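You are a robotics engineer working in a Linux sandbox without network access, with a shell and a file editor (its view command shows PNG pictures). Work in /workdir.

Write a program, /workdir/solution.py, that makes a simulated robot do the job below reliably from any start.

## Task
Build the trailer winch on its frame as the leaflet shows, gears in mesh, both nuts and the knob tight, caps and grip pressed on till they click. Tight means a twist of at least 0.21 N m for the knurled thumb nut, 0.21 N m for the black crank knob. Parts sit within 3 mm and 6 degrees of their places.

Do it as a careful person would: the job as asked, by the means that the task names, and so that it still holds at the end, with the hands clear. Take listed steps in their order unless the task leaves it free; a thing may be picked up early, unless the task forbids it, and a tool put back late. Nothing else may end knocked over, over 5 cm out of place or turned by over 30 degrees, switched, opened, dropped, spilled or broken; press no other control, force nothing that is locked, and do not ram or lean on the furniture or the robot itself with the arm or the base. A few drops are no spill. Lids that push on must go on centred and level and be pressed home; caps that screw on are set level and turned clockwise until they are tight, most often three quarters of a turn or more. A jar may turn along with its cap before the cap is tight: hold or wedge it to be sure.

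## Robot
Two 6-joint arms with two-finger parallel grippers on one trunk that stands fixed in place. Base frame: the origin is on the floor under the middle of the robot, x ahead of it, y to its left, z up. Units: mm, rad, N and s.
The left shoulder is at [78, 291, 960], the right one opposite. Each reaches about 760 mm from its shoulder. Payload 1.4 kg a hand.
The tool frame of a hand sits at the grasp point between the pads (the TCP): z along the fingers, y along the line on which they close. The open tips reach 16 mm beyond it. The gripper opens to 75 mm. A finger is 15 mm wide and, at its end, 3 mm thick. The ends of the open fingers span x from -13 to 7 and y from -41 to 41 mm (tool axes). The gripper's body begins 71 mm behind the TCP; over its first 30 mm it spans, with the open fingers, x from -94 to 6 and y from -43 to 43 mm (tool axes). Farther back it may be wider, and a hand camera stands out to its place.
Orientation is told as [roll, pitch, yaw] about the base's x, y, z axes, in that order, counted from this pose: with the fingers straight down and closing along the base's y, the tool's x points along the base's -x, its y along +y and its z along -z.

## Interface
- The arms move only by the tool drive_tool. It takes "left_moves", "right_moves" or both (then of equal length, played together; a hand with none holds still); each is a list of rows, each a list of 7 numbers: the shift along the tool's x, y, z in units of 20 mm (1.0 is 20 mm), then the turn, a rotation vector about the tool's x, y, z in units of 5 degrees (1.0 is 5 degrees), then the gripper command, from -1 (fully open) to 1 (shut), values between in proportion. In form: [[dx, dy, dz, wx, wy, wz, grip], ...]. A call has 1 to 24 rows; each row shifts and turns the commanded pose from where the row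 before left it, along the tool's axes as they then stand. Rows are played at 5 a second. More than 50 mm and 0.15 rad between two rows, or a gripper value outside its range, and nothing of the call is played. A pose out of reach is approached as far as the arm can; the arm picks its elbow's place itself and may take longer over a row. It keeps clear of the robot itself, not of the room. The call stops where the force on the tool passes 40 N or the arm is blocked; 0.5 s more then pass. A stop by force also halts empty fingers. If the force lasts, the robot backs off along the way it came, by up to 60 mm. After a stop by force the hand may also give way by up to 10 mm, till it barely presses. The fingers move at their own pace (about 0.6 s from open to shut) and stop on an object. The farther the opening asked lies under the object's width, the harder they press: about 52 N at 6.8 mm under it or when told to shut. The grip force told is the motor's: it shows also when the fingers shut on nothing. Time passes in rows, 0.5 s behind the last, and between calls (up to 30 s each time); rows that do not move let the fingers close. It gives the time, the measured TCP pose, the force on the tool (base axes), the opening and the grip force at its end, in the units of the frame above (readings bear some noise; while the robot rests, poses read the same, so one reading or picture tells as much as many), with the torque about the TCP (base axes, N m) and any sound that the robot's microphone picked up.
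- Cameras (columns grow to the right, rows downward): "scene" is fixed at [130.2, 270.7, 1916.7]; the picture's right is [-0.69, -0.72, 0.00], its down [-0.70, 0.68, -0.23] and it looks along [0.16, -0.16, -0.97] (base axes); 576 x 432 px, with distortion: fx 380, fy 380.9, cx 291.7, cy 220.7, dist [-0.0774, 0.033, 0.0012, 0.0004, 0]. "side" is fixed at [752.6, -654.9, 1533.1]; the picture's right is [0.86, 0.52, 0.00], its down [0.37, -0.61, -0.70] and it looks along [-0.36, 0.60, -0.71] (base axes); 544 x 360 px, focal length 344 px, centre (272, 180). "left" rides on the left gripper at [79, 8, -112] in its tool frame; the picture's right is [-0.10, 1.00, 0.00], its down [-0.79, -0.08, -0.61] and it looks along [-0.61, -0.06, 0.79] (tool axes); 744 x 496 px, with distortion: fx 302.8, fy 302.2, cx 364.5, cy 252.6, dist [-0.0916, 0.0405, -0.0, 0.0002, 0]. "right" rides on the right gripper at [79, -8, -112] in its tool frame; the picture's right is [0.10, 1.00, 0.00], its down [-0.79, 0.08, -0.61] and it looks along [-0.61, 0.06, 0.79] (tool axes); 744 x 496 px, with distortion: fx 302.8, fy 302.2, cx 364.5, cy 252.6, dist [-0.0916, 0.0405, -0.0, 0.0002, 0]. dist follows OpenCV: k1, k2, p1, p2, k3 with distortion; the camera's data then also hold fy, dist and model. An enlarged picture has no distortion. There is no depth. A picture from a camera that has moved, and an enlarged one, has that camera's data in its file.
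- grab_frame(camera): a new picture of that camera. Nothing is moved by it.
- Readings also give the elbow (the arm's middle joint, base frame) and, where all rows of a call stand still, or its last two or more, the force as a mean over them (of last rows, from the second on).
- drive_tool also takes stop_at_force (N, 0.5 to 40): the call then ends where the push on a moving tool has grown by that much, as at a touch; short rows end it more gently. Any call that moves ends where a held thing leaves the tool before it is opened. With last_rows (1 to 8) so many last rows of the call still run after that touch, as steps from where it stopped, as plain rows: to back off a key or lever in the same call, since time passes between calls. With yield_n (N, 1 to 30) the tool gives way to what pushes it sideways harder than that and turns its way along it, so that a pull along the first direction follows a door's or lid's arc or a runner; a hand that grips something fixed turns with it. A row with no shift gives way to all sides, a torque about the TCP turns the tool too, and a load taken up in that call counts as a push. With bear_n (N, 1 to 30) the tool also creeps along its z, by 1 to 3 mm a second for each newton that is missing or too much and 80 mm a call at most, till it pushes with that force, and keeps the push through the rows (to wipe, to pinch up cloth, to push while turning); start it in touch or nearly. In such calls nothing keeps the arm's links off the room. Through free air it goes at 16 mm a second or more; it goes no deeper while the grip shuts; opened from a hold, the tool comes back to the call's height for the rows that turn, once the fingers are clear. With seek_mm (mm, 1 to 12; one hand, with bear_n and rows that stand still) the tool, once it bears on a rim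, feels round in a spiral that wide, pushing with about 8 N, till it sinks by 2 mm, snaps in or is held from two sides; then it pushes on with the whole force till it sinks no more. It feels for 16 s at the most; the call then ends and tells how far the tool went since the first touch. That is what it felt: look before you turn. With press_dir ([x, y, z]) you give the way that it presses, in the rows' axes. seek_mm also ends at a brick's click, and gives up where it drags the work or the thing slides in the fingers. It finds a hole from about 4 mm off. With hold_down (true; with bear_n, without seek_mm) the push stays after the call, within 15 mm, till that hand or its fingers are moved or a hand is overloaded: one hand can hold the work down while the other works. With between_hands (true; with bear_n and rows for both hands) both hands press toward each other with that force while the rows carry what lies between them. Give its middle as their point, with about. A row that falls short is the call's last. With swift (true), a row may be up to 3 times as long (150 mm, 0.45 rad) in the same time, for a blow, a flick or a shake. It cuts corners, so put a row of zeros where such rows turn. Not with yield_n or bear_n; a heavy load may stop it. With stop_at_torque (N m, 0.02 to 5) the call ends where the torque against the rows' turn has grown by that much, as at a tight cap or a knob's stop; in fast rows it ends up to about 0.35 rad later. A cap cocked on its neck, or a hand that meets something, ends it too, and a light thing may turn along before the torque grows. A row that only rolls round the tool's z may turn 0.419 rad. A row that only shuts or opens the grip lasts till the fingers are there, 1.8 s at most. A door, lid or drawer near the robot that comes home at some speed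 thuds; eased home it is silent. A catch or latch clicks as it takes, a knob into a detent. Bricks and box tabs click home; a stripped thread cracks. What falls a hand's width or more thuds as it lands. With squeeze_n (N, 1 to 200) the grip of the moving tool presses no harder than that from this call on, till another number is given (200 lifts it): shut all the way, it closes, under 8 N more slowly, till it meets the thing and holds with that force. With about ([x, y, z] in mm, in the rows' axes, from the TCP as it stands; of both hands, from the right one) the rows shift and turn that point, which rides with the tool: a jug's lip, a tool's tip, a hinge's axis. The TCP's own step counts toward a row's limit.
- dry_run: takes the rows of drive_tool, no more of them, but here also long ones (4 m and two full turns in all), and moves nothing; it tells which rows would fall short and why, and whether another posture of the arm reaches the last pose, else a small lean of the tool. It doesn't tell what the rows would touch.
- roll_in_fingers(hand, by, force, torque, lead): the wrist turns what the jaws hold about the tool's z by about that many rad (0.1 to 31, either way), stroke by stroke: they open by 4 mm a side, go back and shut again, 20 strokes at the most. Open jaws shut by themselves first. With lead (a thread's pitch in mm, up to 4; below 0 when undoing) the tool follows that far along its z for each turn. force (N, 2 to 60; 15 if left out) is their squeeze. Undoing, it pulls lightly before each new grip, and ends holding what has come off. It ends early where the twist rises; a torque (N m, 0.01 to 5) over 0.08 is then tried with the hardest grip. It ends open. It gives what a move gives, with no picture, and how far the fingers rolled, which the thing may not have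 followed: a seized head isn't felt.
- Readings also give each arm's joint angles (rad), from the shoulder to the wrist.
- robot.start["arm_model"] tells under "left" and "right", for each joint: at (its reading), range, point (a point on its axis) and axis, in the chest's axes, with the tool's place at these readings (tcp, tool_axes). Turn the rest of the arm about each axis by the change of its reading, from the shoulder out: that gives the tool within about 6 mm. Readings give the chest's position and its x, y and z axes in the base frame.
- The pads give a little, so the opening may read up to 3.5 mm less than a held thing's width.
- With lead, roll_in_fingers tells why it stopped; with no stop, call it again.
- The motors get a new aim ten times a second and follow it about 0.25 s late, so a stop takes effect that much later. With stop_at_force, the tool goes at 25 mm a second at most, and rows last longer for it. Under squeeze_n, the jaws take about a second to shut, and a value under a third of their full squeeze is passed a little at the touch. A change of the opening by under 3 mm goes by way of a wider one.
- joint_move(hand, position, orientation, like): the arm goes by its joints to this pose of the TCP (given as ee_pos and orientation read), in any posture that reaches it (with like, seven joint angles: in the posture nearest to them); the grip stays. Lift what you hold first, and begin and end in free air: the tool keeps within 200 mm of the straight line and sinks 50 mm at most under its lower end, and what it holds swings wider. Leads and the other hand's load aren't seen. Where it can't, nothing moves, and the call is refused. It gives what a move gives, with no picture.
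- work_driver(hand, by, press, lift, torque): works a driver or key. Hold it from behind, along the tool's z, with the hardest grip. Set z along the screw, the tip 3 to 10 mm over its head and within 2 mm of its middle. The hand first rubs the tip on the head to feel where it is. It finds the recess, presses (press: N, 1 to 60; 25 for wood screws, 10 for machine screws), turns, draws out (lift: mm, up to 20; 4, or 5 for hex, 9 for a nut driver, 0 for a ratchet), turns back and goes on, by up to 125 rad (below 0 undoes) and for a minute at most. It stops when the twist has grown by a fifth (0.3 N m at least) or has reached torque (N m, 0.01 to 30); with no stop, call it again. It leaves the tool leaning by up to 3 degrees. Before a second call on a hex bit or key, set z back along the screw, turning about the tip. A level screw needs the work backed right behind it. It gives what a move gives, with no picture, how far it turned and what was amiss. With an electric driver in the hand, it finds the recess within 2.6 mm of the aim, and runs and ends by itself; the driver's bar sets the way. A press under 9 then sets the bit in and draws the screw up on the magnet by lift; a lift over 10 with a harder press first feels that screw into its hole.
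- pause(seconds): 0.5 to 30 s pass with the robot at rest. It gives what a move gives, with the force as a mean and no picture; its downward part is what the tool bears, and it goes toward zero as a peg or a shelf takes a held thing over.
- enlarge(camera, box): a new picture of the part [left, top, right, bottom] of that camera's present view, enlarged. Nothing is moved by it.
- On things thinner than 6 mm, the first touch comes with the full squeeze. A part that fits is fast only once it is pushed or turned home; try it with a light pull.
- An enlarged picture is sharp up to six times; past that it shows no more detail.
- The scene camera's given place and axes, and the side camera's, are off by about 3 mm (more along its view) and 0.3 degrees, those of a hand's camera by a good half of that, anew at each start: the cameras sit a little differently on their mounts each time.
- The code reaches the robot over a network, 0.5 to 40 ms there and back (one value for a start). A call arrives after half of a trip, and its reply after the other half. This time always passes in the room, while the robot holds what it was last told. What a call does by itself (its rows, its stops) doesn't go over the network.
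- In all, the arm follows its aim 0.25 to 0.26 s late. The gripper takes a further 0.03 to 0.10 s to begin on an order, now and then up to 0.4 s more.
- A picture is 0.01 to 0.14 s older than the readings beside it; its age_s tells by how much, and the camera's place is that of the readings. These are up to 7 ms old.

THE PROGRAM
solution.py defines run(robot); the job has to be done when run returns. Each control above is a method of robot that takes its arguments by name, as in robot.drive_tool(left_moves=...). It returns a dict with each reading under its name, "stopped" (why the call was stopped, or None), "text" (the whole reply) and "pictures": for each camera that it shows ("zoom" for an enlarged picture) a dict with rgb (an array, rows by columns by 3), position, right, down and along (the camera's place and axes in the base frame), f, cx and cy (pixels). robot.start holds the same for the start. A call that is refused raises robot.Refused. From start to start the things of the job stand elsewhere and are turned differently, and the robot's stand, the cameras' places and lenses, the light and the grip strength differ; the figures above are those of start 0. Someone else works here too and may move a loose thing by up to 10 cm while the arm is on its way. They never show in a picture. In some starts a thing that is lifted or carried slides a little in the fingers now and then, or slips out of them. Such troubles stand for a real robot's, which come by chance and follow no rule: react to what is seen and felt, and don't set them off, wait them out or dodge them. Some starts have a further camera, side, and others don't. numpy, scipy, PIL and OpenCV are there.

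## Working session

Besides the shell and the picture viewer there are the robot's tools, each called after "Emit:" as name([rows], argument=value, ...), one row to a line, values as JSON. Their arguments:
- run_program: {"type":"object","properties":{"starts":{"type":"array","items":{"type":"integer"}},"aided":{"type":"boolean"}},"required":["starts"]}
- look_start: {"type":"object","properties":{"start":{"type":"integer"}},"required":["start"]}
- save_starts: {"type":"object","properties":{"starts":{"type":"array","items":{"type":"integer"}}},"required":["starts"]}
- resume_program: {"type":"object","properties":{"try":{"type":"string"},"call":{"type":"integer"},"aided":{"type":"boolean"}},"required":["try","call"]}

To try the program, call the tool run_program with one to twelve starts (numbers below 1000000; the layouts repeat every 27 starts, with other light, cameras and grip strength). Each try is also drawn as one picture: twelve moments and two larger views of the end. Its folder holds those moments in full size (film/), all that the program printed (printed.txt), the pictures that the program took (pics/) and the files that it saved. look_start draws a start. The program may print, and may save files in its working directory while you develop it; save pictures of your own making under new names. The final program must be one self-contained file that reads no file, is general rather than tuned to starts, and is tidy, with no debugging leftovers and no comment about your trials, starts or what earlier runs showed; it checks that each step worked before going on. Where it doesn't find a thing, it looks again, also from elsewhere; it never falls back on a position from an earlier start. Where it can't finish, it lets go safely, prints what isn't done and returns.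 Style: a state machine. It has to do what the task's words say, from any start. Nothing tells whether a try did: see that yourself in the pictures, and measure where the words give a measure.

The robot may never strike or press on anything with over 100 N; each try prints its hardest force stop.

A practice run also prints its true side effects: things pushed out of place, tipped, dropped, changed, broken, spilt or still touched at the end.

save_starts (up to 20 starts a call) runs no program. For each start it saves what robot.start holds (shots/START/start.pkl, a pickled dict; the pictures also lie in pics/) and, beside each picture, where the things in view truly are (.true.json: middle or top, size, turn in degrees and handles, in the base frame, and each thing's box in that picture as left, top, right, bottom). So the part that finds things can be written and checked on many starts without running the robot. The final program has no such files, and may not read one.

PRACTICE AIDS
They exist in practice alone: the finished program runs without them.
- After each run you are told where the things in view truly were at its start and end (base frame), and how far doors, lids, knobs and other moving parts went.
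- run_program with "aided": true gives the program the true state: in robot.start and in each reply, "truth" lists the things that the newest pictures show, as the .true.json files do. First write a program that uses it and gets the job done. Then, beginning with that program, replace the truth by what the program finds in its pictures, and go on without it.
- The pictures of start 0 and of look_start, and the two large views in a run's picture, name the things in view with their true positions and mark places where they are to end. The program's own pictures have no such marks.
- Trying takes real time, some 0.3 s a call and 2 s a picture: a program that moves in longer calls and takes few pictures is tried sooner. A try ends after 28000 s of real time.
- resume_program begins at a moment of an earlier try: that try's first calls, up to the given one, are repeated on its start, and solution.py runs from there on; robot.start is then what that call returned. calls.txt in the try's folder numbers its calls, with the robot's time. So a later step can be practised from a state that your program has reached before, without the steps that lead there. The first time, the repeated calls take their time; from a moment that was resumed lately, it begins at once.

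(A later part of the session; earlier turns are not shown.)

```bash
cd /workdir; cat src/m_fastening.py src/n_main.py
```

```text
from l_skills import *

# --------------------------------------------------------------- fastening

PITCH = 1.25
TIGHT = 0.5    # N m as read, which includes the joints' friction
STROKE_STEP = 8 * DEG
STROKE_TIPS = (0, 0, 5)
DROOP = spread(0.5, 0.5, 0.5, 0.02, 0.06, 0.04)    # the play of the crank on its hexagon


def plan_press(scene, thing):
    """The arm and the tool pose that press on the thing's top with the least give in the wrist."""
    top = apply(thing.pose, UP * thing.shape.height)
    things, options = neighbours(scene, top, thing), []
    for arm, heading, tilt in itertools.product(scene.arms, range(0, 360, 10), range(0, 36, 4)):
        tool = tool_at(top, heading * DEG, tilt * DEG)
        tool = shifted(tool, (top - apply(tool, (min(1 + tilt, 6), 0, 16))) * (1, 1, 0))
        cost = strain(arm, tool, raised(tool, 15))
        if cost < np.inf:
            levers = jacobian(arm.frames(arm.solve(tool)), top)[2, 3:]
            options.append((cost + crowding(room_for(raised(tool, -5), 0, things)) + norm(levers) / 20, arm, tool))
    if not options:
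        raise Stopped("out of reach")
    return min(options, key=lambda option: option[0])[1:]


def press(scene, thing):
    """Presses on the thing with shut fingers; tells whether it clicked."""
    arm, tool = plan_press(scene, thing)
    on_top = inv(thing.pose) @ tool
    reach_over(scene, arm, tool, 22)
    scene.look_at(arm, thing)
    top = apply(thing.pose, UP * thing.shape.height)
    tool = shifted(tool, top - apply(tool @ inv(on_top), UP * thing.shape.height))
    arm.opening, arm.squeeze, tip = 0, SQUEEZE, apply(inv(tool), top)
    arm.slide(raised(tool, 7), 4)
    arm.settle(tool, tip, above=6, within=1.0)
    arm.sink(arm.at[2] - tool[2, 3] + 1, 5)
    clicked = push_till_click(arm, raised(tool, -2), tip, (8, 14, 20, 26, 32))
    arm.slide(raised(arm.pose, 25))
    arm.grip(45)
    return clicked


def plan_stroke(scene, arm, step, thing, keep_off=None):
    """The longest clockwise run of tool poses, on the seated part, through which the arm can turn it."""
    hold, seat = HOLDS[thing.kind][0], seat_of(scene, step)
    things, best, merit = neighbours(scene, seat[:3, 3], thing), [], -np.inf
    ahead = bearing(seat[:3, 3] - arm.foot[:3, 3]) - yaw_of(seat)

    def fits(tool):
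        ends = seat @ tool, raised(seat @ tool, step.depth)
        return (strain(arm, *ends) < 1.5 and room_for(ends[0], hold.width + 12, things) > 3.5
                and (keep_off is None or gap_between(swept(arm, map(arm.solve, ends)), keep_off) > ARMS_APART))

    for tilt in range(-5, 41, 5):
        tools = [tool_at(STROKE_TIPS, ahead - k * STROKE_STEP, tilt * DEG) for k in range(-11, 12)]
        for good, run in itertools.groupby(tools, fits):
            run = list(run)
            if good and len(run) - abs(tilt) / 4 > merit:
                best, merit = run, len(run) - abs(tilt) / 4
    return merit, best


def plan_brace(scene, arm, keep_off):
    """A grasp of the crank's pin that leaves the other hand as much room as it can."""
    crank, hold = scene.one("crank"), Hold((*CRANK_PIN, 20), 10)
    things = neighbours(scene, apply(crank.pose, hold.tips), crank)

    def cost(grasp):
        tool = crank.pose @ grasp.tool
        cost = strain(arm, tool, raised(tool, 50))
        if cost == np.inf:
            return cost
        gap = gap_between(swept(arm, [arm.solve(tool)]), keep_off)
        return cost + crowding(room_for(tool, grasp.opening, things)) + 0.3 * grasp.tilt - min(gap, 30) / 8

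    grasps = [Grasp(arm, hold, tilt, tool_at(hold.tips, heading, tilt))
              for heading in np.arange(90, 271, 15) * DEG for tilt in np.arange(30, 81, 10) * DEG]
    best = min(grasps, key=cost)
    return best if cost(best) < np.inf else None


class Screwing:
    """Runs a nut or the knob down its thread; for the knob, the other hand holds the crank."""

    def __init__(self, scene, step, thing):
        self.scene, self.step, self.thing = scene, step, thing
        self.width = HOLDS[thing.kind][0].width
        _, self.tools, self.arm, self.brace = max(map(self.plan, scene.arms), key=lambda plan: plan[0])
        if len(self.tools) < 4:
            raise Stopped("no room to turn")
        note("  strokes", self.arm.hand, len(self.tools) * 8 - 8, "tilt", 180 - lean_of(self.tools[0]) / DEG,
             self.brace and self.brace.tilt / DEG)

    def plan(self, arm):
        scene = self.scene
        merit, tools = plan_stroke(scene, arm, self.step, self.thing)
        if self.step.guide != "shaft" or not tools:
            return merit, tools, arm, None
        brace = plan_brace(scene, arm.partner, swept(arm, map(arm.solve, seat_of(scene, self.step) @ tools)))
        if not brace:
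            return -np.inf, [], arm, None
        bracing = swept(arm.partner, [arm.partner.solve(scene.one("crank").pose @ brace.tool)])
        return *plan_stroke(scene, arm, self.step, self.thing, bracing), arm, brace

    @property
    def height(self):
        return apply(inv(seat_of(self.scene, self.step)), self.thing.at)[2]

    def place(self, index, above=0.0):
        centre = seat_of(self.scene, self.step)[:3, 3] + UP * (max(self.height, 0) + above)
        return pose(centre, self.axes) @ self.tools[index]

    def path(self, above=0.0):
        return [self.arm.reach(self.place(index, above)) for index in range(len(self.tools))]

    def get_ready(self):
        scene, arm = self.scene, self.arm
        self.axes = seat_of(scene, self.step)[:3, :3]
        if self.brace:
            crank = scene.one("crank")
            close_on(scene, crank, self.brace, DROOP)
            crank.local = upright(0, 0, self.step.seat - 10, yaw_of(crank.local) - wrap(yaw_of(crank.local), 60 * DEG))
            self.steady()
        arm.opening = self.width + 14
        arm.anchor()
        route = plan_route(scene, arm, self.path(30)[0])
        if not self.brace:
            make_way(scene, arm.partner, swept(arm, route + self.path()))
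        arm.follow(route)
        self.look()
        arm.slide(self.place(0, 4))
        arm.settle(self.place(0), within=2)

    def steady(self):
        """Has the other hand hold the crank level and in its place."""
        if self.brace:
            holder, tool = self.brace.arm, self.scene.one("crank").pose @ self.brace.tool
            holder.play(holder.line(tool, 5))

    def look(self):
        scene, thing = self.scene, self.thing
        scene.tracker.loosen(thing, spread(0.5, 0.5, 0.7, 0.01, 0.01, 0.01))
        if not scene.look_at(self.arm, thing, spread(1.5, 1.5, 2, 0.03, 0.03, 0.05), thing.kind in PERIODS):
            raise Lost(f"the {thing.kind} is not on its thread")
        note("  height %.2f" % self.height)

    def pinch(self, squeeze):
        self.arm.aim = self.arm.q
        self.arm.grip(0, squeeze)
        if abs(self.arm.width + 1 - self.width) > 4.5:
            raise Lost(f"the fingers missed the {self.thing.kind}")

    def open(self):
        self.arm.aim = self.arm.q
        self.arm.grip(self.width + 14)

    def twist(self):
        """The torque with which the part resists, in N m."""
        arm = self.arm
        return arm.torque[2] + np.cross(arm.at - self.thing.at, arm.force)[2] / 1000

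    def stroke(self):
        """Turns the part through one stroke; tells whether it came up against its seat."""
        arm, path = self.arm, self.path()
        start = arm.at - self.place(0)[:3, 3]  # DEV
        self.pinch(22)
        try:
            arm.follow(path[1:], stop_at_torque=0.15)
            seated = self.twist() > 0.25
        except Stopped:
            seated = True
        note("  stroke", seated, "twist %.2f" % self.twist(), arm.force, arm.width, start, arm.at - self.place(-1)[:3, 3])
        self.open()
        if not seated:
            self.thing.correct(np.r_[-UP * PITCH * (len(path) - 1) * STROKE_STEP / (2 * np.pi), 0, 0, 0])
        return seated

    def go_back(self, index, looking):
        arm, path = self.arm, self.path(0.5)
        arm.anchor()
        now = np.argmin(norm(np.array(path) - arm.q))
        arm.follow([path[k] for k in np.linspace(now, index, abs(now - index) + 1).astype(int)])
        if looking:
            self.look()
        arm.settle(self.place(index), within=2.8)

    def tighten(self):
        """Twists the part with a firm grip, a little at a time; tells whether it is tight."""
        arm, index = self.arm, max(len(self.tools) // 2 - 4, 0)
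        self.steady()
        self.go_back(index, looking=True)
        seated = self.height < 5
        self.pinch(45)
        start, centre, lag, gone, firm = arm.pose, self.thing.at.copy(), 5 * DEG, 0.0, 0
        room = min(len(self.tools) - 1 - index, 9) * STROKE_STEP
        while gone + lag < room and lag < 12 * DEG and firm < 2:
            arm.play([arm.reach(turned(start, centre, rz(-gone - lag)))] * 2)
            gained = -rotvec(arm.pose @ inv(start))[2] - gone
            firm += self.twist() >= TIGHT
            gone, lag = gone + gained, lag + DEG * (gained < 1.5 * DEG and self.twist() < TIGHT)
            note("  twist %.2f gone %.1f lag %.1f" % (self.twist(), gone / DEG, lag / DEG), arm.torque, arm.force, arm.width,
                 arm.partner.force, arm.partner.at)
        self.open()
        return firm == 2 and seated

    def run_down(self):
        """Tells whether the part is tight on its seat."""
        stroke, trials = (len(self.tools) - 1) * STROKE_STEP, 0
        for count in range(1, int(11 * 2 * np.pi / stroke)):
            if self.stroke():
                trials += 1
                if self.tighten():
                    return True
                if trials > 8:
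                    break
            self.go_back(0, looking=count % 3 == 0)
        return False

    def leave(self):
        self.arm.slide(raised(self.arm.pose, 40))
        if self.brace:
            holder, crank = self.brace.arm, self.scene.one("crank")
            make_way(self.scene, self.arm, swept(holder, [holder.q, holder.reach(raised(holder.pose, 50))]))
            holder.shiver(holder.reach(crank.pose @ self.brace.tool), 6)
            holder.aim = holder.q
            holder.grip(self.brace.opening + 10)
            holder.slide(raised(holder.pose, 50))
            self.scene.tracker.loosen(crank, DROOP / 4)
            watch(self.scene, holder, crank, DROOP)
from m_fastening import *


# ----------------------------------------------------------- state machine

# Where each hand looks about at first: swing, heading, tilt, height, and how far short of the frame.
LOOKOUTS = ((0, 0, 20, 980, 90), (0.3, 0.7, 15, 930, 60), (0.6, -0.7, 25, 930, 60))
PATIENCE = 6    # mishaps in one step


class Builder:
    """Each state is a method that does its work, checks it and gives the next state."""

    def __init__(self, robot):
        self.scene = Scene(robot)
        self.todo, self.done = list(STEPS), []
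        self.thing = self.move = self.origin = self.fitting = None
        self.mishaps, self.calibrated = [], False

    def run(self, state):
        while state:
            checkpoint((self, state.__name__), state.__name__ + " " + (self.todo[0].kind if self.todo else ""))  # DEV
            try:
                state = state()
            except (Stopped, Lost, self.scene.robot.Refused) as mishap:
                note("MISHAP", repr(mishap))
                self.mishaps.append(mishap)
                state = self.recover if len(self.mishaps) <= PATIENCE else self.give_up

    @property
    def step(self):
        return self.todo[0]

    @property
    def arm(self):
        return self.move.grasp.arm

    def park(self, *arms):
        for arm in sorted(arms or self.scene.arms, key=lambda arm: -arm.at[2]):
            if norm(arm.q - parked(arm)) > 0.1:
                travel(self.scene, arm, parked(arm))

    def survey(self):
        self.park()
        missing = self.scene.survey()
        note("missing", missing)
        if not self.scene.all("stand") or "frame" in missing or not self.spare_parts():
            raise Lost("not found: " + ", ".join(missing))
        return self.choose if self.calibrated else self.calibrate

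    def calibrate(self):
        scene = self.scene
        for arm in scene.arms[::-1]:
            arm.opening = 40
            toward = (scene.one("frame").at - arm.foot[:3, 3])[:2]
            for index, (swing, heading, tilt, height, short) in enumerate(LOOKOUTS):
                way = bearing(toward) + swing * arm.side
                spot = polar(np.clip(norm(toward) - short, 300, 480), way, arm.foot[:2, 3])
                axes = tool_axes(way + heading * arm.side, tilt * DEG)
                travel(scene, arm, arm.reach(pose((*spot, height), axes)))
                if index == 0:
                    scene.look_at_fingers(arm)
                scene.look_around(arm, together=True)
        self.calibrated = True
        return self.choose

    def spare_parts(self):
        return [thing for thing in self.scene.all(self.step.kind) if thing not in self.done]

    def choose(self):
        scene, seat = self.scene, seat_of(self.scene, self.step)[:3, 3]
        self.thing = min(self.spare_parts(), key=lambda thing: norm(thing.at - seat))
        if self.step.kind == "shaft":
            arm = min(scene.arms, key=lambda arm: norm(arm.foot[:3, 3] - self.thing.at))
            points = apply(self.thing.pose, [(*p, z) for p in circle(16)[::10] for z in (26, 37, 115)])
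            path = vantage(scene, arm, points, scene.things, partner_balls(arm))
            if path:
                arm.follow(path)
            scene.look_at(arm, self.thing, any_turn=True)
        return self.fetch

    def fetch(self):
        self.move, self.fitting = plan_step(self.scene, self.step, self.thing), None
        if self.move.cost == np.inf:
            raise Lost(f"the {self.thing.kind} is out of reach")
        self.origin = self.thing.pose
        take(self.scene, self.thing, self.move.grasp)
        return self.fit if self.move.final else self.pass_on

    def pass_on(self):
        set_down(self.scene, self.arm, self.move.target)
        return self.fetch

    def put_back(self):
        set_down(self.scene, self.arm, self.origin)
        return self.fetch

    def fit(self):
        self.fitting = fitting = Fitting(self.scene, self.arm, self.step, self.move.target)
        fitting.approach()
        for _ in range(3):
            fitting.line_up()
            if fitting.insert():
                fitting.release()
                return self.inspect
            self.arm.slide(fitting.tool(self.step.depth + 12))
        raise Stopped(f"the {self.thing.kind} does not go on")

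    def inspect(self):
        if not self.fitting.check():
            self.scene.tracker.hand_over(self.thing, None)
            self.fitting = None
            raise Lost(f"the {self.thing.kind} is not in its place")
        if self.step.fix == "screw":
            return self.screw
        if self.step.fix == "press" and not self.fitting.clicked:
            return self.press
        if self.fitting.height < 2.5:
            return self.tick_off
        self.mishaps.append(Stopped(f"the {self.thing.kind} does not go home"))
        return self.fetch if len(self.mishaps) <= PATIENCE else self.give_up

    def press(self):
        if not press(self.scene, self.thing):
            raise Stopped(f"the {self.thing.kind} does not click")
        return self.inspect

    def screw(self):
        screwing = Screwing(self.scene, self.step, self.thing)
        screwing.get_ready()
        tight = screwing.run_down()
        screwing.leave()
        if not tight:
            raise Stopped(f"the {self.thing.kind} does not get tight")
        return self.tick_off

    def tick_off(self):
        self.done.append(self.thing)
        self.todo.pop(0)
        self.fitting, self.mishaps = None, []
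        return self.choose if self.todo else self.finish

    def recover(self):
        """Frees the hands, and goes on from where the part now is."""
        for arm in self.scene.arms:
            back_off(self.scene, arm)
        if not self.todo:
            return self.finish
        if self.move and self.arm.held:
            self.park(self.arm.partner)
            if len(self.mishaps) % 2 == 0 and self.origin[2, 3] < BENCH_Z + 2:
                return self.put_back
            return self.fit if self.move.final else self.pass_on
        return self.inspect if self.fitting else self.survey

    def give_up(self):
        print(f"Stopped: {self.mishaps[-1]}. Not done:", ", ".join(step.kind for step in self.todo) or "parking")
        for arm in self.scene.arms:
            with contextlib.suppress(Stopped, Lost, self.scene.robot.Refused):
                back_off(self.scene, arm)
                if arm.held:
                    set_down(self.scene, arm, self.origin)
                self.park(arm)

    def finish(self):
        self.park()
        print("The winch is built.")


def run(robot):
    builder = Builder(robot)
    builder.run(builder.survey)
```

```bash
cd /workdir; cat src/d_vision.py src/e_survey.py
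```

```text
from c_parts import *


# ------------------------------------------------------------------ vision

# Ranges of log(red / green), log(green / blue) and log(brightness), less the bench's.
GLARE = ((0.02, 0.22), (-0.13, 0.45), (0.55, 3))
COLOURS = {
    "bench": [((-0.04, 0.035), (-0.055, 0.035), (-3, 0.3))],
    "white": [((0.03, 0.14), (-0.18, 0.03), (0.1, 3))],
    "black": [((0.08, 0.22), (-0.38, -0.08), (-3, 0.1))],
    "red": [((0.45, 1.3), (-0.2, 0.05), (-3, 3))],
    "blue": [((-0.5, 0.0), (-0.9, -0.3), (-3, 3))],
    "yellow": [((0.1, 0.33), (0.45, 1.1), (-3, 3))],
    "wood": [((0.2, 0.33), (0.12, 0.26), (-3, 3))],
    "brass": [((0.05, 0.31), (0.24, 0.55), (-3, 3)), GLARE],
    "bronze": [((0.25, 0.55), (0.08, 0.45), (-3, 3)), GLARE],
}


class View:
    """A picture with its lens, and the pose that its camera is believed to have."""

    def __init__(self, picture):
        self.rgb = np.asarray(picture["rgb"], np.float32)
        self.size = np.array(self.rgb.shape[1::-1])
        self.focal = np.array([picture["f"], picture.get("fy", picture["f"])])
        self.centre = np.array([picture["cx"], picture["cy"]]) - 0.5
        self.dist = np.array(picture.get("dist", np.zeros(5)), float)
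        u, _, v = np.linalg.svd(np.array([picture[k] for k in ("right", "down", "along")]).T)
        self.camera = pose(picture["position"], u @ v)
        self._grain = {}

    def shrink(self, share):
        size = np.rint(self.size * min(share, 1)).astype(int)
        self.rgb = cv2.resize(self.rgb, size, interpolation=cv2.INTER_AREA)
        self.focal = self.focal * size / self.size
        self.centre = (self.centre + 0.5) * size / self.size - 0.5
        self.size = size

    def pixels(self, points):
        return self.lens(apply(inv(self.camera), points))

    def lens(self, local):
        xy = local[..., :2] / np.maximum(local[..., 2:], 1.0)
        if self.dist.any():
            k1, k2, p1, p2, k3 = self.dist
            x, y = xy[..., 0], xy[..., 1]
            r2 = np.minimum(x * x + y * y, 9)
            gain = 1 + r2 * (k1 + r2 * (k2 + r2 * k3))
            xy = np.stack([x * gain + 2 * p1 * x * y + p2 * (r2 + 2 * x * x),
                           y * gain + p1 * (r2 + 2 * y * y) + 2 * p2 * x * y], -1)
        return xy * self.focal + self.centre

    def ground(self, pixels, z):
        """Where the rays through these pixels of an undistorted picture reach that height."""
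        xy = (np.asarray(pixels, float) - self.centre) / self.focal
        rays = np.concatenate([xy, np.ones_like(xy[..., :1])], -1) @ self.camera[:3, :3].T
        return self.camera[:3, 3] + rays * (z - self.camera[2, 3]) / rays[..., 2:]

    def inside(self, pixels, margin=4):
        return np.all((pixels >= margin) & (pixels <= self.size - 1 - margin), -1)

    def sample(self, pixels, image=None):
        grid = np.asarray(pixels, np.float32).reshape(len(pixels), -1, 2)
        out = cv2.remap(self.rgb if image is None else image, grid, None,
                        cv2.INTER_LINEAR, borderMode=cv2.BORDER_REPLICATE)
        return out.reshape(*pixels.shape[:-1], -1)

    def tones(self):
        red, green, blue = np.log(cv2.blur(self.rgb, (3, 3)) + 8).transpose(2, 0, 1)
        tones = np.dstack([red - green, green - blue, (red + green + blue) / 3])
        few = tones[::4, ::4].reshape(-1, 3)
        bench = (few[:, 0] < 0.02) & (few[:, 1] > 0.02) & (few[:, 1] - few[:, 0] > 0.1)
        return tones - np.median(few[bench] if bench.any() else few, 0)

    @staticmethod
    def likeness(tones, colour):
        """How much these tones are of that colour, from 0 to 1."""
        beyond = [functools.reduce(np.maximum, (np.maximum(low - tones[..., i], tones[..., i] - high)
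                                                for i, (low, high) in enumerate(box)))
                  for box in COLOURS[colour]]
        return np.clip(1 - np.min(beyond, 0) / 0.03, 0, 1)

    def colour_match(self, thing):
        return np.mean([
            self.likeness(self.sample(self.pixels(apply(thing.pose, points)), self.tones),
                          colour).mean() for colour, points in thing.shape.patches] or [1])

    def edge_field(self):
        """Sharp edges at each pixel, as cos and sin of the doubled angle; shadows are soft."""
        field = sharp = 0
        for channel in cv2.split(cv2.GaussianBlur(self.rgb, (0, 0), 0.9)):
            gx, gy = (cv2.Sobel(channel, -1, *order, scale=0.125) for order in ((1, 0), (0, 1)))
            field += np.dstack([gx * gx - gy * gy, 2 * gx * gy])
            sharp += sum(g * (g - 1.15 * cv2.GaussianBlur(g, (0, 0), 2.5)) for g in (gx, gy))
        sharp = np.maximum(sharp, 0)
        peak = cv2.dilate(sharp, np.ones((3, 3), np.uint8))
        return unit(field) * (sharp / (peak + 12.0))[..., None]

    def grain(self, blur):
        if blur not in self._grain:
            self._grain[blur] = cv2.GaussianBlur(self.edge_field, (0, 0), blur) * (0.6 + 0.7 * blur)
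        return self._grain[blur]

    def edges_of(self, things, others=(), gap=3.0):
        """The things' edges that show in this picture: points, directions and owners."""
        eye = self.camera[:3, 3]
        found = [(np.zeros((0, 3)), np.zeros((0, 3)), np.zeros(0, int))]
        for index, thing in enumerate(things):
            points, ways = thing.shape.edges_from(apply(inv(thing.pose), eye))
            points, ways = apply(thing.pose, points), ways @ thing.pose[:3, :3].T
            at = self.pixels(points)
            keep = self.inside(at) & ((points - eye) @ self.camera[:3, 2] > 25)
            run = norm(self.pixels(points + ways * thing.shape.spacing) - at) * keep
            keep &= np.diff(np.floor(np.cumsum(run) / gap), prepend=0) > 0
            found.append((points[keep], ways[keep], np.full(keep.sum(), index)))
        points, ways, owner = (np.concatenate(part) for part in zip(*found))
        for index, thing in enumerate([*things, *(t for t in others if t not in things)]):
            back = inv(thing.pose)
            keep = ~thing.shape.hides(apply(back, points), apply(back, eye), -0.3)
            points, ways, owner = points[keep], ways[keep], owner[keep]
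        return points, ways, owner

    def normals(self, points, ways):
        at = self.pixels(points)
        along = unit(self.pixels(points + ways * 0.2) - at)
        return at, along[..., ::-1] * (1, -1)

    def support(self, points, ways, blur=0.8):
        """How well the picture bears out each edge point, from -1 to 1."""
        at, n = self.normals(points, ways)
        field = self.sample(at, self.grain(blur))
        agree = field[..., 0] * (n[..., 0] ** 2 - n[..., 1] ** 2) + field[..., 1] * 2 * n.prod(-1)
        return np.minimum(agree, 1) * self.inside(at, 1)

    def backing(self, thing, others=(), blur=0.8):
        points, ways, _ = self.edges_of([thing], others)
        return self.support(points, ways, blur).mean() if len(points) > 8 else 0.0

    def crossings(self, at, normal, reach):
        """Offset of the likeliest edge across each point, and how sure that is."""
        steps = np.arange(-reach - 2, reach + 2.1, 0.5)
        line = at[:, None] + normal[:, None] * steps[:, None]
        along = normal[:, None, ::-1] * (1, -1)
        profile = sum(self.sample(line + along * k) for k in (-1.2, 0, 1.2)) / 3
        slope = norm(profile[:, 3:] - profile[:, :-3])
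        left, middle, right = slope[:, :-2], slope[:, 1:-1], slope[:, 2:]
        bend = np.minimum(left - 2 * middle + right, -1e-3)
        offset = steps[2:-3] + 0.25 + np.clip(0.25 * (left - right) / bend, -0.25, 0.25)
        merit = np.where((middle >= left) & (middle > right), middle, 0)
        choice = np.argmax(merit ** 0.7 * np.exp(-1.2 * (offset / reach) ** 2), 1)
        rows = np.arange(len(at))
        strength = merit[rows, choice]
        return offset[rows, choice], strength ** 2 / (strength ** 2 + 14.0 ** 2)


@dataclass
class Fit:
    step: np.ndarray      # moves the edges, in the pivot's axes, onto the picture's
    spread: np.ndarray    # the covariance that is left
    support: float


def edge_slopes(view, points, ways, pivot):
    """How many pixels each edge point moves across its edge with a motion about the pivot."""
    at, normal = view.normals(points, ways)
    probes = np.diag([0.01] * 3 + [1e-4] * 3)
    return np.stack([np.sum((view.pixels(apply(pivot @ nudge(d) @ inv(pivot), points)) - at)
                            * normal, 1) / d.max() for d in probes], 1)


def search(view, points, ways, pivot, doubt):
    """The motion about the pivot, within the doubt, that lays the edges best on the picture."""
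    thin = np.s_[::len(points) // 200 + 1]
    points, ways = points[thin], ways[thin]
    root = np.linalg.cholesky(doubt)
    _, sizes, modes = np.linalg.svd(edge_slopes(view, points, ways, pivot) @ root, False)
    sizes = np.maximum(sizes / np.sqrt(len(points)), 1e-6)
    stride = 1.2
    while np.prod(2 * np.rint(3 * sizes / stride) + 1) > 5000:
        stride *= 1.2
    counts = np.rint(3 * sizes / stride)
    tries = np.array(list(itertools.product(*(np.arange(-n, n + 1) for n in counts))))
    tries = tries * stride / sizes
    local, local_ways = apply(inv(pivot), points), ways @ pivot[:3, :3]
    while True:
        steps = tries @ modes @ root.T
        axes = (pivot[:3, :3] @ Rotation.from_rotvec(steps[:, 3:]).as_matrix()).transpose(0, 2, 1)
        support = view.support(local @ axes + apply(pivot, steps[:, None, :3]),
                               local_ways @ axes, max(round(0.7 * stride), 0.8)).mean(1)
        order = np.argsort(0.003 * np.sum(tries ** 2, 1) - support)[:40]
        if stride < 1.3:
            return steps[order[0]]
        stride /= 2
        splits = [(-1, 1) if size > stride / 4 else (0,) for size in sizes]
        offsets = np.array(list(itertools.product(*splits))) * stride / sizes / 2
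        tries = (tries[order, None] + offsets).reshape(-1, 6)


def align(view, points, ways, pivot, doubt, step, reaches=(4, 3, 2, 2)):
    """Refines a motion about the pivot that moves the edges, as one body, onto the picture's."""
    prior = np.linalg.inv(doubt)

    def moved():
        motion = pivot @ nudge(step) @ inv(pivot)
        return apply(motion, points), ways @ motion[:3, :3].T

    for reach in reaches:
        at, normal = view.normals(*moved())
        offset, sure = view.crossings(at, normal, reach)
        sure = sure * view.inside(at, 2)
        slopes = edge_slopes(view, *moved(), pivot @ pose(step[:3]))
        change = np.zeros(6)
        for scale in (0.6, 0.35, 0.25, 0.25):
            rest = (offset - slopes @ change) / (scale * reach)
            weighted = slopes.T * sure / (1 + rest ** 2 / 2) ** 2
            information = weighted @ slopes + prior
            change = np.linalg.solve(information, weighted @ offset - prior @ step)
        step = step + change
    return Fit(step, np.linalg.inv(information), float(view.support(*moved()).mean()))
from d_vision import *

# ------------------------------------------------------------------ survey

AREA = np.array([[200.0, -560.0], [1000.0, 800.0]])
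MAP_SCALE = 1.4    # pixels to a mm
# A round mark on each kind of thing: its middle, the radii of its edges, a colour and its radius.
MARKS = {
    "frame": ((*BEARING, 0), [7.25], "white", 45),
    "plate": ((*BEARING, 4), [9.85], "white", 17),
    "drum": ((0, 0, 51), [10.7, 27], "blue", 19),
    "cheek": ((0, 0, 2), [40], "brass", 30),
    "block": ((0, 0, 20), [], "wood", 21),
    "washer": ((0, 0, 2.5), [7.15, 16], "white", 11.5),
    "knob": ((0, 0, 16), [4.8, 8.4], "black", 11.5),
    "pawl": ((0, 0, 10), [4.55, 9], "red", 6.8),
    "bush": ((0, 0, 12.6), [7.3, 14], "bronze", 10.2),
    "nut": ((0, 0, 14), [5, 14.2], "brass", 9),
    "tube": ((0, 0, 70), [4.6, 9.5], "white", 7),
    "crank": ((0, 0, 10), [5.5], "white", 9),
    "ring": ((0, 0, 10), [8.5], "black", 12),
    "blue cap": ((0, 0, 13), [11.3], "blue", 6),
    "yellow cap": ((0, 0, 11), [8], "yellow", 4),
    "grip": ((0, 0, 64), [13.2], "black", 8),
}


def overhead_map(whole, tiles):
    """The enlarged tiles joined into one picture, as a camera looking straight down sees it."""
    eye = whole.camera[:3, 3]
    height, width = np.rint(np.ptp(AREA, axis=0) * MAP_SCALE).astype(int)
    row, column = np.mgrid[4:height:8, 4:width:8] / MAP_SCALE
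    ground = np.dstack([AREA[1, 0] - row, AREA[1, 1] - column, np.full(row.shape, BENCH_Z)])

    def pixels_in(view):
        return cv2.resize(view.pixels(ground).astype(np.float32), (width, height))

    coarse = whole.sample(pixels_in(whole))
    rgb = coarse.copy()
    for tile in tiles:
        at = pixels_in(tile)
        inside = tile.inside(at, 1)
        if inside.any():
            rgb[inside] = tile.sample(at)[inside]
            rgb[inside] *= np.median((coarse[inside] + 1) / (rgb[inside] + 1), 0)
    cy, cx = (AREA[1] - eye[:2]) * MAP_SCALE
    return View(dict(rgb=rgb, f=(eye[2] - BENCH_Z) * MAP_SCALE, cx=cx, cy=cy, position=eye,
                     right=(0, -1, 0), down=(-1, 0, 0), along=(0, 0, -1)))


def mark_strength(view, kind):
    """How much each pixel of the map looks like the middle of that kind's mark."""
    (_, _, z), radii, colour, colour_radius = MARKS[kind]
    scale = view.focal[0] / (view.camera[2, 3] - BENCH_Z - z)
    half = int(max(*radii, colour_radius, 0) * scale) + 3
    y, x = np.mgrid[-half:half + 1, -half:half + 1]

    def ring(radius):
        weight = np.exp(-(np.hypot(x, y) - radius * scale) ** 2)
        return weight / weight.sum()

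    strength = 0.1
    if radii:
        rings, angle = np.mean([ring(r) for r in radii], 0), 2 * np.arctan2(y, x)
        strength += sum(cv2.filter2D(view.grain(0.8)[..., i], -1, rings * wave(angle))
                        for i, wave in enumerate((np.cos, np.sin)))
    tint = cv2.filter2D(view.likeness(view.tones, colour), -1, ring(colour_radius))
    return strength * (0.2 + tint ** 2)


def best_yaw(view, thing, centre, others=(), yaws=None):
    """The thing's pose after that turn about an upright through `centre` which fits best."""
    if yaws is None:
        period = PERIODS.get(thing.kind, 0.01)
        yaws = np.arange(0, period, 1.5 / np.ptp(thing.shape.bounds[:, 0]))
    poses = [turned(thing.pose, centre, rot(thing.pose[:3, 2] * yaw)) for yaw in yaws]
    return max(poses, key=lambda p: view.backing(Thing(thing.kind, p), others, 1.3))


def find(view, kind, free, foot=BENCH_Z, count=1):
    """The things of that kind on the free part of the map, best first."""
    mark = np.array(MARKS[kind][0], float)
    strength = mark_strength(view, kind) * free
    found, best = [], strength.max()
    while len(found) < count + 3 and strength.max() > 0.5 * best:
        row, column = np.unravel_index(np.argmax(strength), strength.shape)
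        share = strength[row, column] / best
        cv2.circle(strength, (column, row), int(12 * MAP_SCALE), 0, -1)
        centre = view.ground((column, row), foot + mark[2])
        thing = Thing(kind, best_yaw(view, Thing(kind, pose(centre - mark)), centre))
        fit = align(view, *view.edges_of([thing], gap=1.5)[:2], thing.pose,
                    spread(2, 2, 0.01, 1e-4, 1e-4, 0.1), np.zeros(6))
        thing.correct(fit.step)
        found.append((share * fit.support * (0.3 + 0.7 * view.colour_match(thing)), thing))
    found.sort(key=lambda f: -f[0])
    note("find", kind, np.round([f[0] for f in found], 2))
    return [thing for merit, thing in found[:count] if merit > 0.2]


def cover(view, free, thing):
    """Takes what the thing hides off the free part of the map."""
    for x, y, radius, foot, top in thing.shape.rods:
        rim = circle(radius + 1, (x, y))
        corners = [(*p, z) for p in rim[::4] for z in (foot, top)]
        cv2.fillConvexPoly(free, hull_of(view, thing, corners), 0)
    for box in thing.shape.boxes:
        corners = list(itertools.product(*box.reshape(2, 3).T))
        cv2.fillConvexPoly(free, hull_of(view, thing, corners), 0)


def hull_of(view, thing, corners):
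    return cv2.convexHull(np.rint(view.pixels(apply(thing.pose, corners))).astype(np.int32))


def outlines(mask, width):
    """The outlines of the mask's patches that are wider than that, the largest first."""
    kernel = cv2.getStructuringElement(cv2.MORPH_ELLIPSE, (int(width * MAP_SCALE) | 1,) * 2)
    mask = cv2.morphologyEx(mask.astype(np.uint8), cv2.MORPH_OPEN, kernel)
    found, _ = cv2.findContours(mask, cv2.RETR_EXTERNAL, cv2.CHAIN_APPROX_NONE)
    return sorted(found, key=cv2.contourArea, reverse=True)


def find_bench(view):
    """The bench's top on the map, less the leaflet; its corners; and the leaflet."""
    green = view.likeness(view.tones, "bench") > 0.5
    rim = cv2.convexHull(outlines(green, 8)[0])
    free = cv2.fillConvexPoly(np.zeros(green.shape, np.uint8), rim, 1)
    sheet = max(outlines(free & ~green, 30)[:2], key=lambda o: -o[:, 0, 1].mean())
    cv2.fillPoly(free, [sheet], 0)
    points = view.ground(sheet[:, 0], BENCH_Z)
    chords = [(a, b) for a, b in zip(points[::10], np.roll(points, -300, 0)[::10])
              if unit(b - a)[1] < -0.8]
    on_line = max((np.abs((points - a) @ unit(np.cross(UP, b - a))) < 2 for a, b in chords),
                  key=np.sum)
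    foot = points[on_line]
    left, right = foot[np.argmax(foot[:, 1])], foot[np.argmin(foot[:, 1])]
    leaflet = Thing("leaflet", upright(*(left + right) / 2, bearing(right - left)))
    corners = view.ground(cv2.boxPoints(cv2.minAreaRect(rim)), BENCH_Z)[:, :2]
    return free, corners, leaflet
```

```bash
cd /workdir; cat src/b_shapes.py; cat dev/drv.py dev/hook.py dev/ed.py; cat dev/n.sh dev/w.sh
```

```text
from a_geometry import *


# ------------------------------------------------------------------ shapes

def polar(radii, angles, at=(0, 0)):
    return np.stack([radii * np.cos(angles), radii * np.sin(angles)], -1) + at


def circle(radius, at=(0, 0)):
    return polar(radius, np.arange(0, 360, 4) * DEG, at)


def hexagon(across):
    return polar(across / np.sqrt(3), np.arange(30, 390, 60) * DEG)


def rounded(length, width, radius=0.0, at=(0, 0)):
    x, y = length / 2 - radius, width / 2 - radius
    arc = np.linspace(0, 90, 9 if radius else 1)
    return np.vstack([polar(radius, (arc + 90 * i) * DEG, corner) for i, corner
                      in enumerate([(x, y), (-x, y), (-x, -y), (x, -y)])]) + at


def gear(count, tip, root, widths, phase=0.0):
    flank = list(zip(widths, (tip, (tip + root) / 2, root)))
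    return toothed(count, [(-w, r) for w, r in flank[::-1]] + flank, phase)


def lobed(radius, depth):
    angles = np.arange(0, 360, 3) * DEG
    return polar(radius - depth * (1 - np.sin(5 * angles)) / 2, angles)


def toothed(count, profile, phase=0.0):
    """An outline that repeats a profile of (share of the pitch, radius)."""
    share, radii = np.array(profile).T
    angles = (np.arange(count)[:, None] + share).ravel() * 2 * np.pi / count
    return polar(np.tile(radii, count), angles + phase)


class Shape:
    """The edges that a camera sees on a thing, and the solids that it fills."""

    def __init__(self, spacing=0.7):
        self.spacing = spacing
        self.rims = np.zeros((0, 4, 3))   # point, direction, normals of the two faces
        self.flanks = np.zeros((0, 4))    # point on a rod's axis, radius
        self.rods = np.zeros((0, 5))      # x, y, radius, foot, top
        self.boxes = np.zeros((0, 6))     # low corner, high corner
        self.hulls = []                   # planes of convex bodies that only hide things
        self.patches = []                 # colour, points on a top face that has it

    def rim(self, outline, z, face=1):
        """A level edge round an anticlockwise outline, on a top (1) or an underside (-1)."""
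        corners = np.c_[outline, np.full(len(outline), z)]
        legs = np.roll(corners, -1, 0) - corners
        run = np.r_[0, np.cumsum(norm(legs))]
        at = np.arange(self.spacing / 2, run[-1], self.spacing)
        leg = np.searchsorted(run, at) - 1
        way = unit(legs)[leg]
        new = [corners[leg] + way * (at - run[leg])[:, None], way,
               np.cross(way, UP), np.tile(face * UP, (len(at), 1))]
        self.rims = np.vstack([self.rims, np.stack(new, 1)])
        return self

    def wire(self, *corners):
        for a, b in itertools.pairwise(np.array(corners, float)):
            points = np.linspace(a, b, int(norm(b - a) / self.spacing) + 3)[1:-1]
            self.rims = np.vstack([self.rims, [[p, unit(b - a), UP, -UP] for p in points]])
        return self

    def prism(self, outline, foot, top):
        walls = np.cross(unit(np.c_[np.roll(outline, -1, 0) - outline, 0 * outline[:, 0]]), UP)
        for corner, before, after in zip(outline, np.roll(walls, 1, 0), walls):
            if np.cross(before, after)[2] > 0 and before @ after < 0.6:
                self.rims = np.vstack([self.rims, [
                    [(*corner, z), UP, before, after]
                    for z in np.arange(foot + 0.8, top - 0.8, self.spacing)]])
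        return self.rim(outline, foot, -1).rim(outline, top)

    def holes(self, z, *radii, at=(0, 0)):
        for radius in radii:
            self.rim(circle(radius, at), z)
        return self

    def paint(self, colour, outline, z):
        self.patches.append((colour, np.c_[outline, np.full(len(outline), z)][::3]))
        return self

    def flank(self, radius, foot, top, at=(0, 0)):
        new = [(*at, z, radius) for z in np.arange(foot + 0.8, top - 0.8, self.spacing)]
        self.flanks = np.vstack([self.flanks, *new])
        return self

    def core(self, radius, foot, top, at=(0, 0)):
        self.rods = np.vstack([self.rods, (*at, radius, foot, top)])
        return self

    def rod(self, radius, foot, top, at=(0, 0)):
        self.prism(circle(radius, at), foot, top)
        return self.flank(radius, foot, top, at).core(radius, foot, top, at)

    def pin(self, radius, foot, top, end, taper, at=(0, 0)):
        """A rod that narrows to the radius `end` over its last `taper` mm."""
        self.rim(circle(radius, at), foot, -1).rim(circle(end, at), top)
        self.flank(radius, foot, top - taper, at).core(radius, foot, top - taper, at)
        return self.core(end, top - taper - 1, top, at)

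    def box(self, low, high):
        self.boxes = np.vstack([self.boxes, (*low, *high)])
        return self

    def hull(self, corners):
        self.hulls.append(np.unique(ConvexHull(corners).equations.round(4), axis=0))
        return self

    def slab(self, length, width, radius, foot, top, at=(0, 0)):
        self.prism(rounded(length, width, radius, at), foot, top)
        for half in {(length / 2, width / 2 - radius), (length / 2 - radius, width / 2)}:
            self.box((*np.subtract(at, half), foot), (*np.add(at, half), top))
        return self

    def bounds(self):
        x, y, r, foot, top = self.rods.T
        solids = np.vstack([self.boxes, np.c_[x - r, y - r, foot, x + r, y + r, top]])
        return np.array([solids[:, :3].min(0), solids[:, 3:].max(0)])

    @property
    def height(self):
        return self.bounds[1, 2]

    def edges_from(self, eye):
        """Points and directions of all edges, with the rods' flanks as seen from there."""
        centre, radius = self.flanks[:, :3], self.flanks[:, 3:]
        away = (eye - centre) * (1, 1, 0)
        share = np.minimum(radius / np.maximum(norm(away), 1e-6)[:, None], 1)
        base = centre + unit(away) * radius * share
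        side = np.cross(UP, unit(away)) * radius * np.sqrt(1 - share ** 2)
        facing = np.sum(self.rims[:, 2:] * (eye - self.rims[:, :1]), 2).max(1) > 0
        return (np.vstack([self.rims[facing, 0], base + side, base - side]),
                np.vstack([self.rims[facing, 1], np.tile(UP, (2 * len(base), 1))]))

    def hides(self, points, eye, margin):
        """Which points lie behind the solids, these grown by the margin."""
        ray = eye - points
        ray[np.abs(ray) < 1e-6] = 1e-6
        hidden = np.zeros(len(points), bool)
        flat = np.sum(ray[:, :2] ** 2, 1)
        for x, y, radius, foot, top in self.rods:
            a = (foot - margin - points[:, 2]) / ray[:, 2]
            b = (top + margin - points[:, 2]) / ray[:, 2]
            enter, leave = np.maximum(np.minimum(a, b), 0), np.minimum(np.maximum(a, b), 1)
            off = points[:, :2] - (x, y)
            near = np.clip(-np.sum(off * ray[:, :2], 1) / flat, enter, leave)
            hidden |= (enter < leave) & (norm(off + ray[:, :2] * near[:, None]) < radius + margin)
        for box in self.boxes:
            a, b = (box[:3] - margin - points) / ray, (box[3:] + margin - points) / ray
            enter = np.maximum(np.minimum(a, b).max(1), 0)
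            hidden |= enter < np.minimum(np.maximum(a, b).min(1), 1)
        for planes in self.hulls:
            rate = ray @ planes[:, :3].T
            cut = -(points @ planes[:, :3].T + planes[:, 3] - 0.5) / rate
            hidden |= np.where(rate < 0, cut, 0).max(1).clip(0) < np.where(rate > 0, cut, 1).min(1)
        return hidden

    def distance(self, points):
        """How far each point lies outside the solids."""
        best = np.full(len(points), np.inf)
        for x, y, radius, foot, top in self.rods:
            out = np.c_[norm(points[:, :2] - (x, y)) - radius,
                        np.maximum(foot - points[:, 2], points[:, 2] - top)]
            best = np.minimum(best, norm(np.maximum(out, 0)) + np.minimum(out.max(1), 0))
        for box in self.boxes:
            out = np.maximum(box[:3] - points, points - box[3:])
            best = np.minimum(best, norm(np.maximum(out, 0)) + np.minimum(out.max(1), 0))
        return best
import sys; sys.path.insert(0,'/workdir/dev')
import hook,traceback
from n_main import *
SUB={}
SKIP=('ring','yellow cap','bush','nut','blue cap','cheek','washer','knob')
def run(robot):
    robot=hook.attach(robot)
    real=Builder.give_up
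    def give_up(b):
        if b.todo and b.step.kind in SKIP and len(b.todo)>1 and not any(a.held for a in b.scene.arms):
            note('SKIPPED',b.step.kind); print('skipped',b.step.kind,b.mishaps[-1])
            if b.fitting: b.done.append(b.thing)
            b.todo.pop(0); b.fitting=None; b.mishaps=[]; return b.recover
        return real(b)
    Builder.give_up=give_up
    try:
        st=hook.restore()
        if st is None:
            b=Builder(robot); name='survey'
            if hook.start_number() in SUB: b.todo=[STEPS[i] for i in SUB[hook.start_number()]]
        else: b,name=st
        b.run(getattr(b,name))
    except Exception: note(traceback.format_exc()); print(traceback.format_exc()[-300:])
    finally: robot.save()
"""Development harness: call log, notes with sim time, overlays."""
import sys,os,pickle,time,json,glob,importlib
sys.path[:0]=['/workdir/src','/workdir/dev']
import numpy as np,cv2
np.set_printoptions(precision=2,suppress=True,linewidth=200)
class Log:
    def __init__(s,robot): s.r=robot; s.log=[]; s.start=robot.start; s.Refused=robot.Refused; s.time=robot.start['time_s']; s.truth=robot.start.get('truth'); s.count=0
    def __getattr__(s,n):
        if n.startswith('__'): raise AttributeError(n)
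        def f(**k):
            if s.time>CAP: raise TimeoutError('sim cap')
            r=getattr(s.r,n)(**k); s.count+=1; s.log.append((n,k,{a:b for a,b in r.items() if a!='pictures'})); s.time=r.get('time_s',s.time)
            if r.get('truth'): s.truth=r['truth']
            odd=[l for l in r['text'].split('\n') if n not in('enlarge','grab_frame') and l and not l.startswith(('left_','right_','time_s','chest','left joints allow','right joints allow'))]
            odd=[l for l in odd if 'stops so far' not in l and 'every row is in reach' not in l]
            if odd: note('  REPLY',*odd)
            return r
        return f
    def save(s): pickle.dump(s.log,open('log.pkl','wb'))
R=None; F=None; CAP=3000
def note(*a):
    global F
    if F is None: F=open('notes.txt','w')
    print(f'[{R.count} {R.time:.0f}]' if R else '',*a,file=F,flush=True)
import a_geometry; a_geometry.note=note
def attach(robot):
    global R; R=Log(robot); return R
def show(view,things,tag=''):
    from util import draw
    os.makedirs('ov',exist_ok=True)
    if R and R.truth and len(things)<6:
        for t in things:
            G=[g for g in R.truth if NAMES.get(t.kind,'#') in g['name']]
            if G:
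                o={'pawl':-13,'crank':56}.get(t.kind,0); c=a_geometry.apply(t.pose,(o,0,t.shape.height/2)); g=min(G,key=lambda g:np.linalg.norm(c-g['centre']))
                from c_parts import PERIODS
                note('     TRUTH',t.kind,'err',c-g['centre'],'yaw %.1f'%(np.degrees(a_geometry.wrap(a_geometry.yaw_of(t.pose)-np.radians(g['yaw']),PERIODS[t.kind])) if t.kind in PERIODS else 0),g['centre'],g['foot_top_z'],'lean %.1f'%np.degrees(a_geometry.lean_of(t.pose)))
    with open('obs.pkl','ab') as f: pickle.dump((R.count,view.camera,[(t.kind,t.pose,type(t.carrier).__name__) for t in things],[(t.kind,t.pose) for t in getattr(view,'screens',()) if t not in things]),f)
    cv2.imwrite(f'ov/{R.count if R else 0:04d}_{things[0].kind.replace(" ","")}{tag}.jpg',draw(view,things,getattr(view,'screens',())),[1,90])
a_geometry.show=show
class P(pickle.Pickler):
    def persistent_id(s,o): return 'robot' if isinstance(o,Log) else None
class U(pickle.Unpickler):
    def persistent_load(s,i): return R
def last_reading():
    for n,k,r in reversed(R.log):
        if 'left_ee_pos' in r: return r
    return R.start
def checkpoint(obj,label=''):
    os.makedirs('ck',exist_ok=True); r=last_reading(); name=f'ck/{R.count:04d}'
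    with open(name+'.pkl','wb') as f: P(f).dump(obj)
    json.dump([R.count,R.time,r['left_ee_pos']+r['right_ee_pos']],open(name+'.json','w')); note('CHECKPOINT',label); R.save()
def start_number(): return int(os.getcwd().split('start')[-1].split('_')[0])
def restore():
    if R.start['time_s']<1: return None
    best=[]
    for f in glob.glob(f'/workdir/runs/*_start{start_number()}/ck/*.json')+glob.glob(f'/workdir/runs/*_start{start_number()}_*/ck/*.json'):
        c,t,p=json.load(open(f)); best.append((round(abs(t-R.start['time_s'])+np.abs(np.array(p)-(R.start['left_ee_pos']+R.start['right_ee_pos'])).sum(),1),f,c))
    d,f,R.count=min(best); note('RESTORED',f,d)
    return U(open(f[:-4]+'pkl','rb')).load()
def load(f): return U(open(f,'rb')).load()
a_geometry.checkpoint=checkpoint
NAMES={'washer':'washer','drum':'strap drum','cheek':'cheek','shaft':'pinion','ring':'ratchet','pawl':'red pawl','tube':'tube','plate':'side plate','bush':'bush','crank':'winch crank','nut':'thumb nut','knob':'knob','yellow cap':'yellow'}
def sub(p,*pairs):
    p='/workdir/'+p; s=open(p).read()
    for a,b in pairs:
        assert a in s,(p,a)
        s=s.replace(a,b)
    open(p,'w').write(s)
def cut(p,a,b,new):
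    p='/workdir/'+p; s=open(p).read(); i=s.index(a); j=s.index(b,i) if b else len(s)
    open(p,'w').write(s[:i]+new+s[j:])
#!/bin/bash
# brief notes of a run dir
grep -v "fit \[\|TRUTH\|settle\|route\|find \|plan \|vantage\|CHECKPOINT choose\|CHECKPOINT tick\|CHECKPOINT surv\|CHECKPOINT calib\|missing \[\]\|fingers \|take err\|  off \|  sink \|make way" /workdir/runs/$1/notes.txt | cut -c1-${2:-150} | sed 's/np.True_/T/g; s/np.False_/F/g; s/  */ /g; s/CHECKPOINT/CK/'
#!/bin/bash
# w.sh DIR from to [width] [exclude-regex]
awk -v a=$2 -v b=$3 '{n=substr($1,2)+0; if(n>=a&&n<=b) print}' /workdir/runs/$1/notes.txt | grep -vE "${5:-settle|  sink}" | sed -E 's/ +/ /g; s/\[ /[/g' | cut -c1-${4:-150}
```

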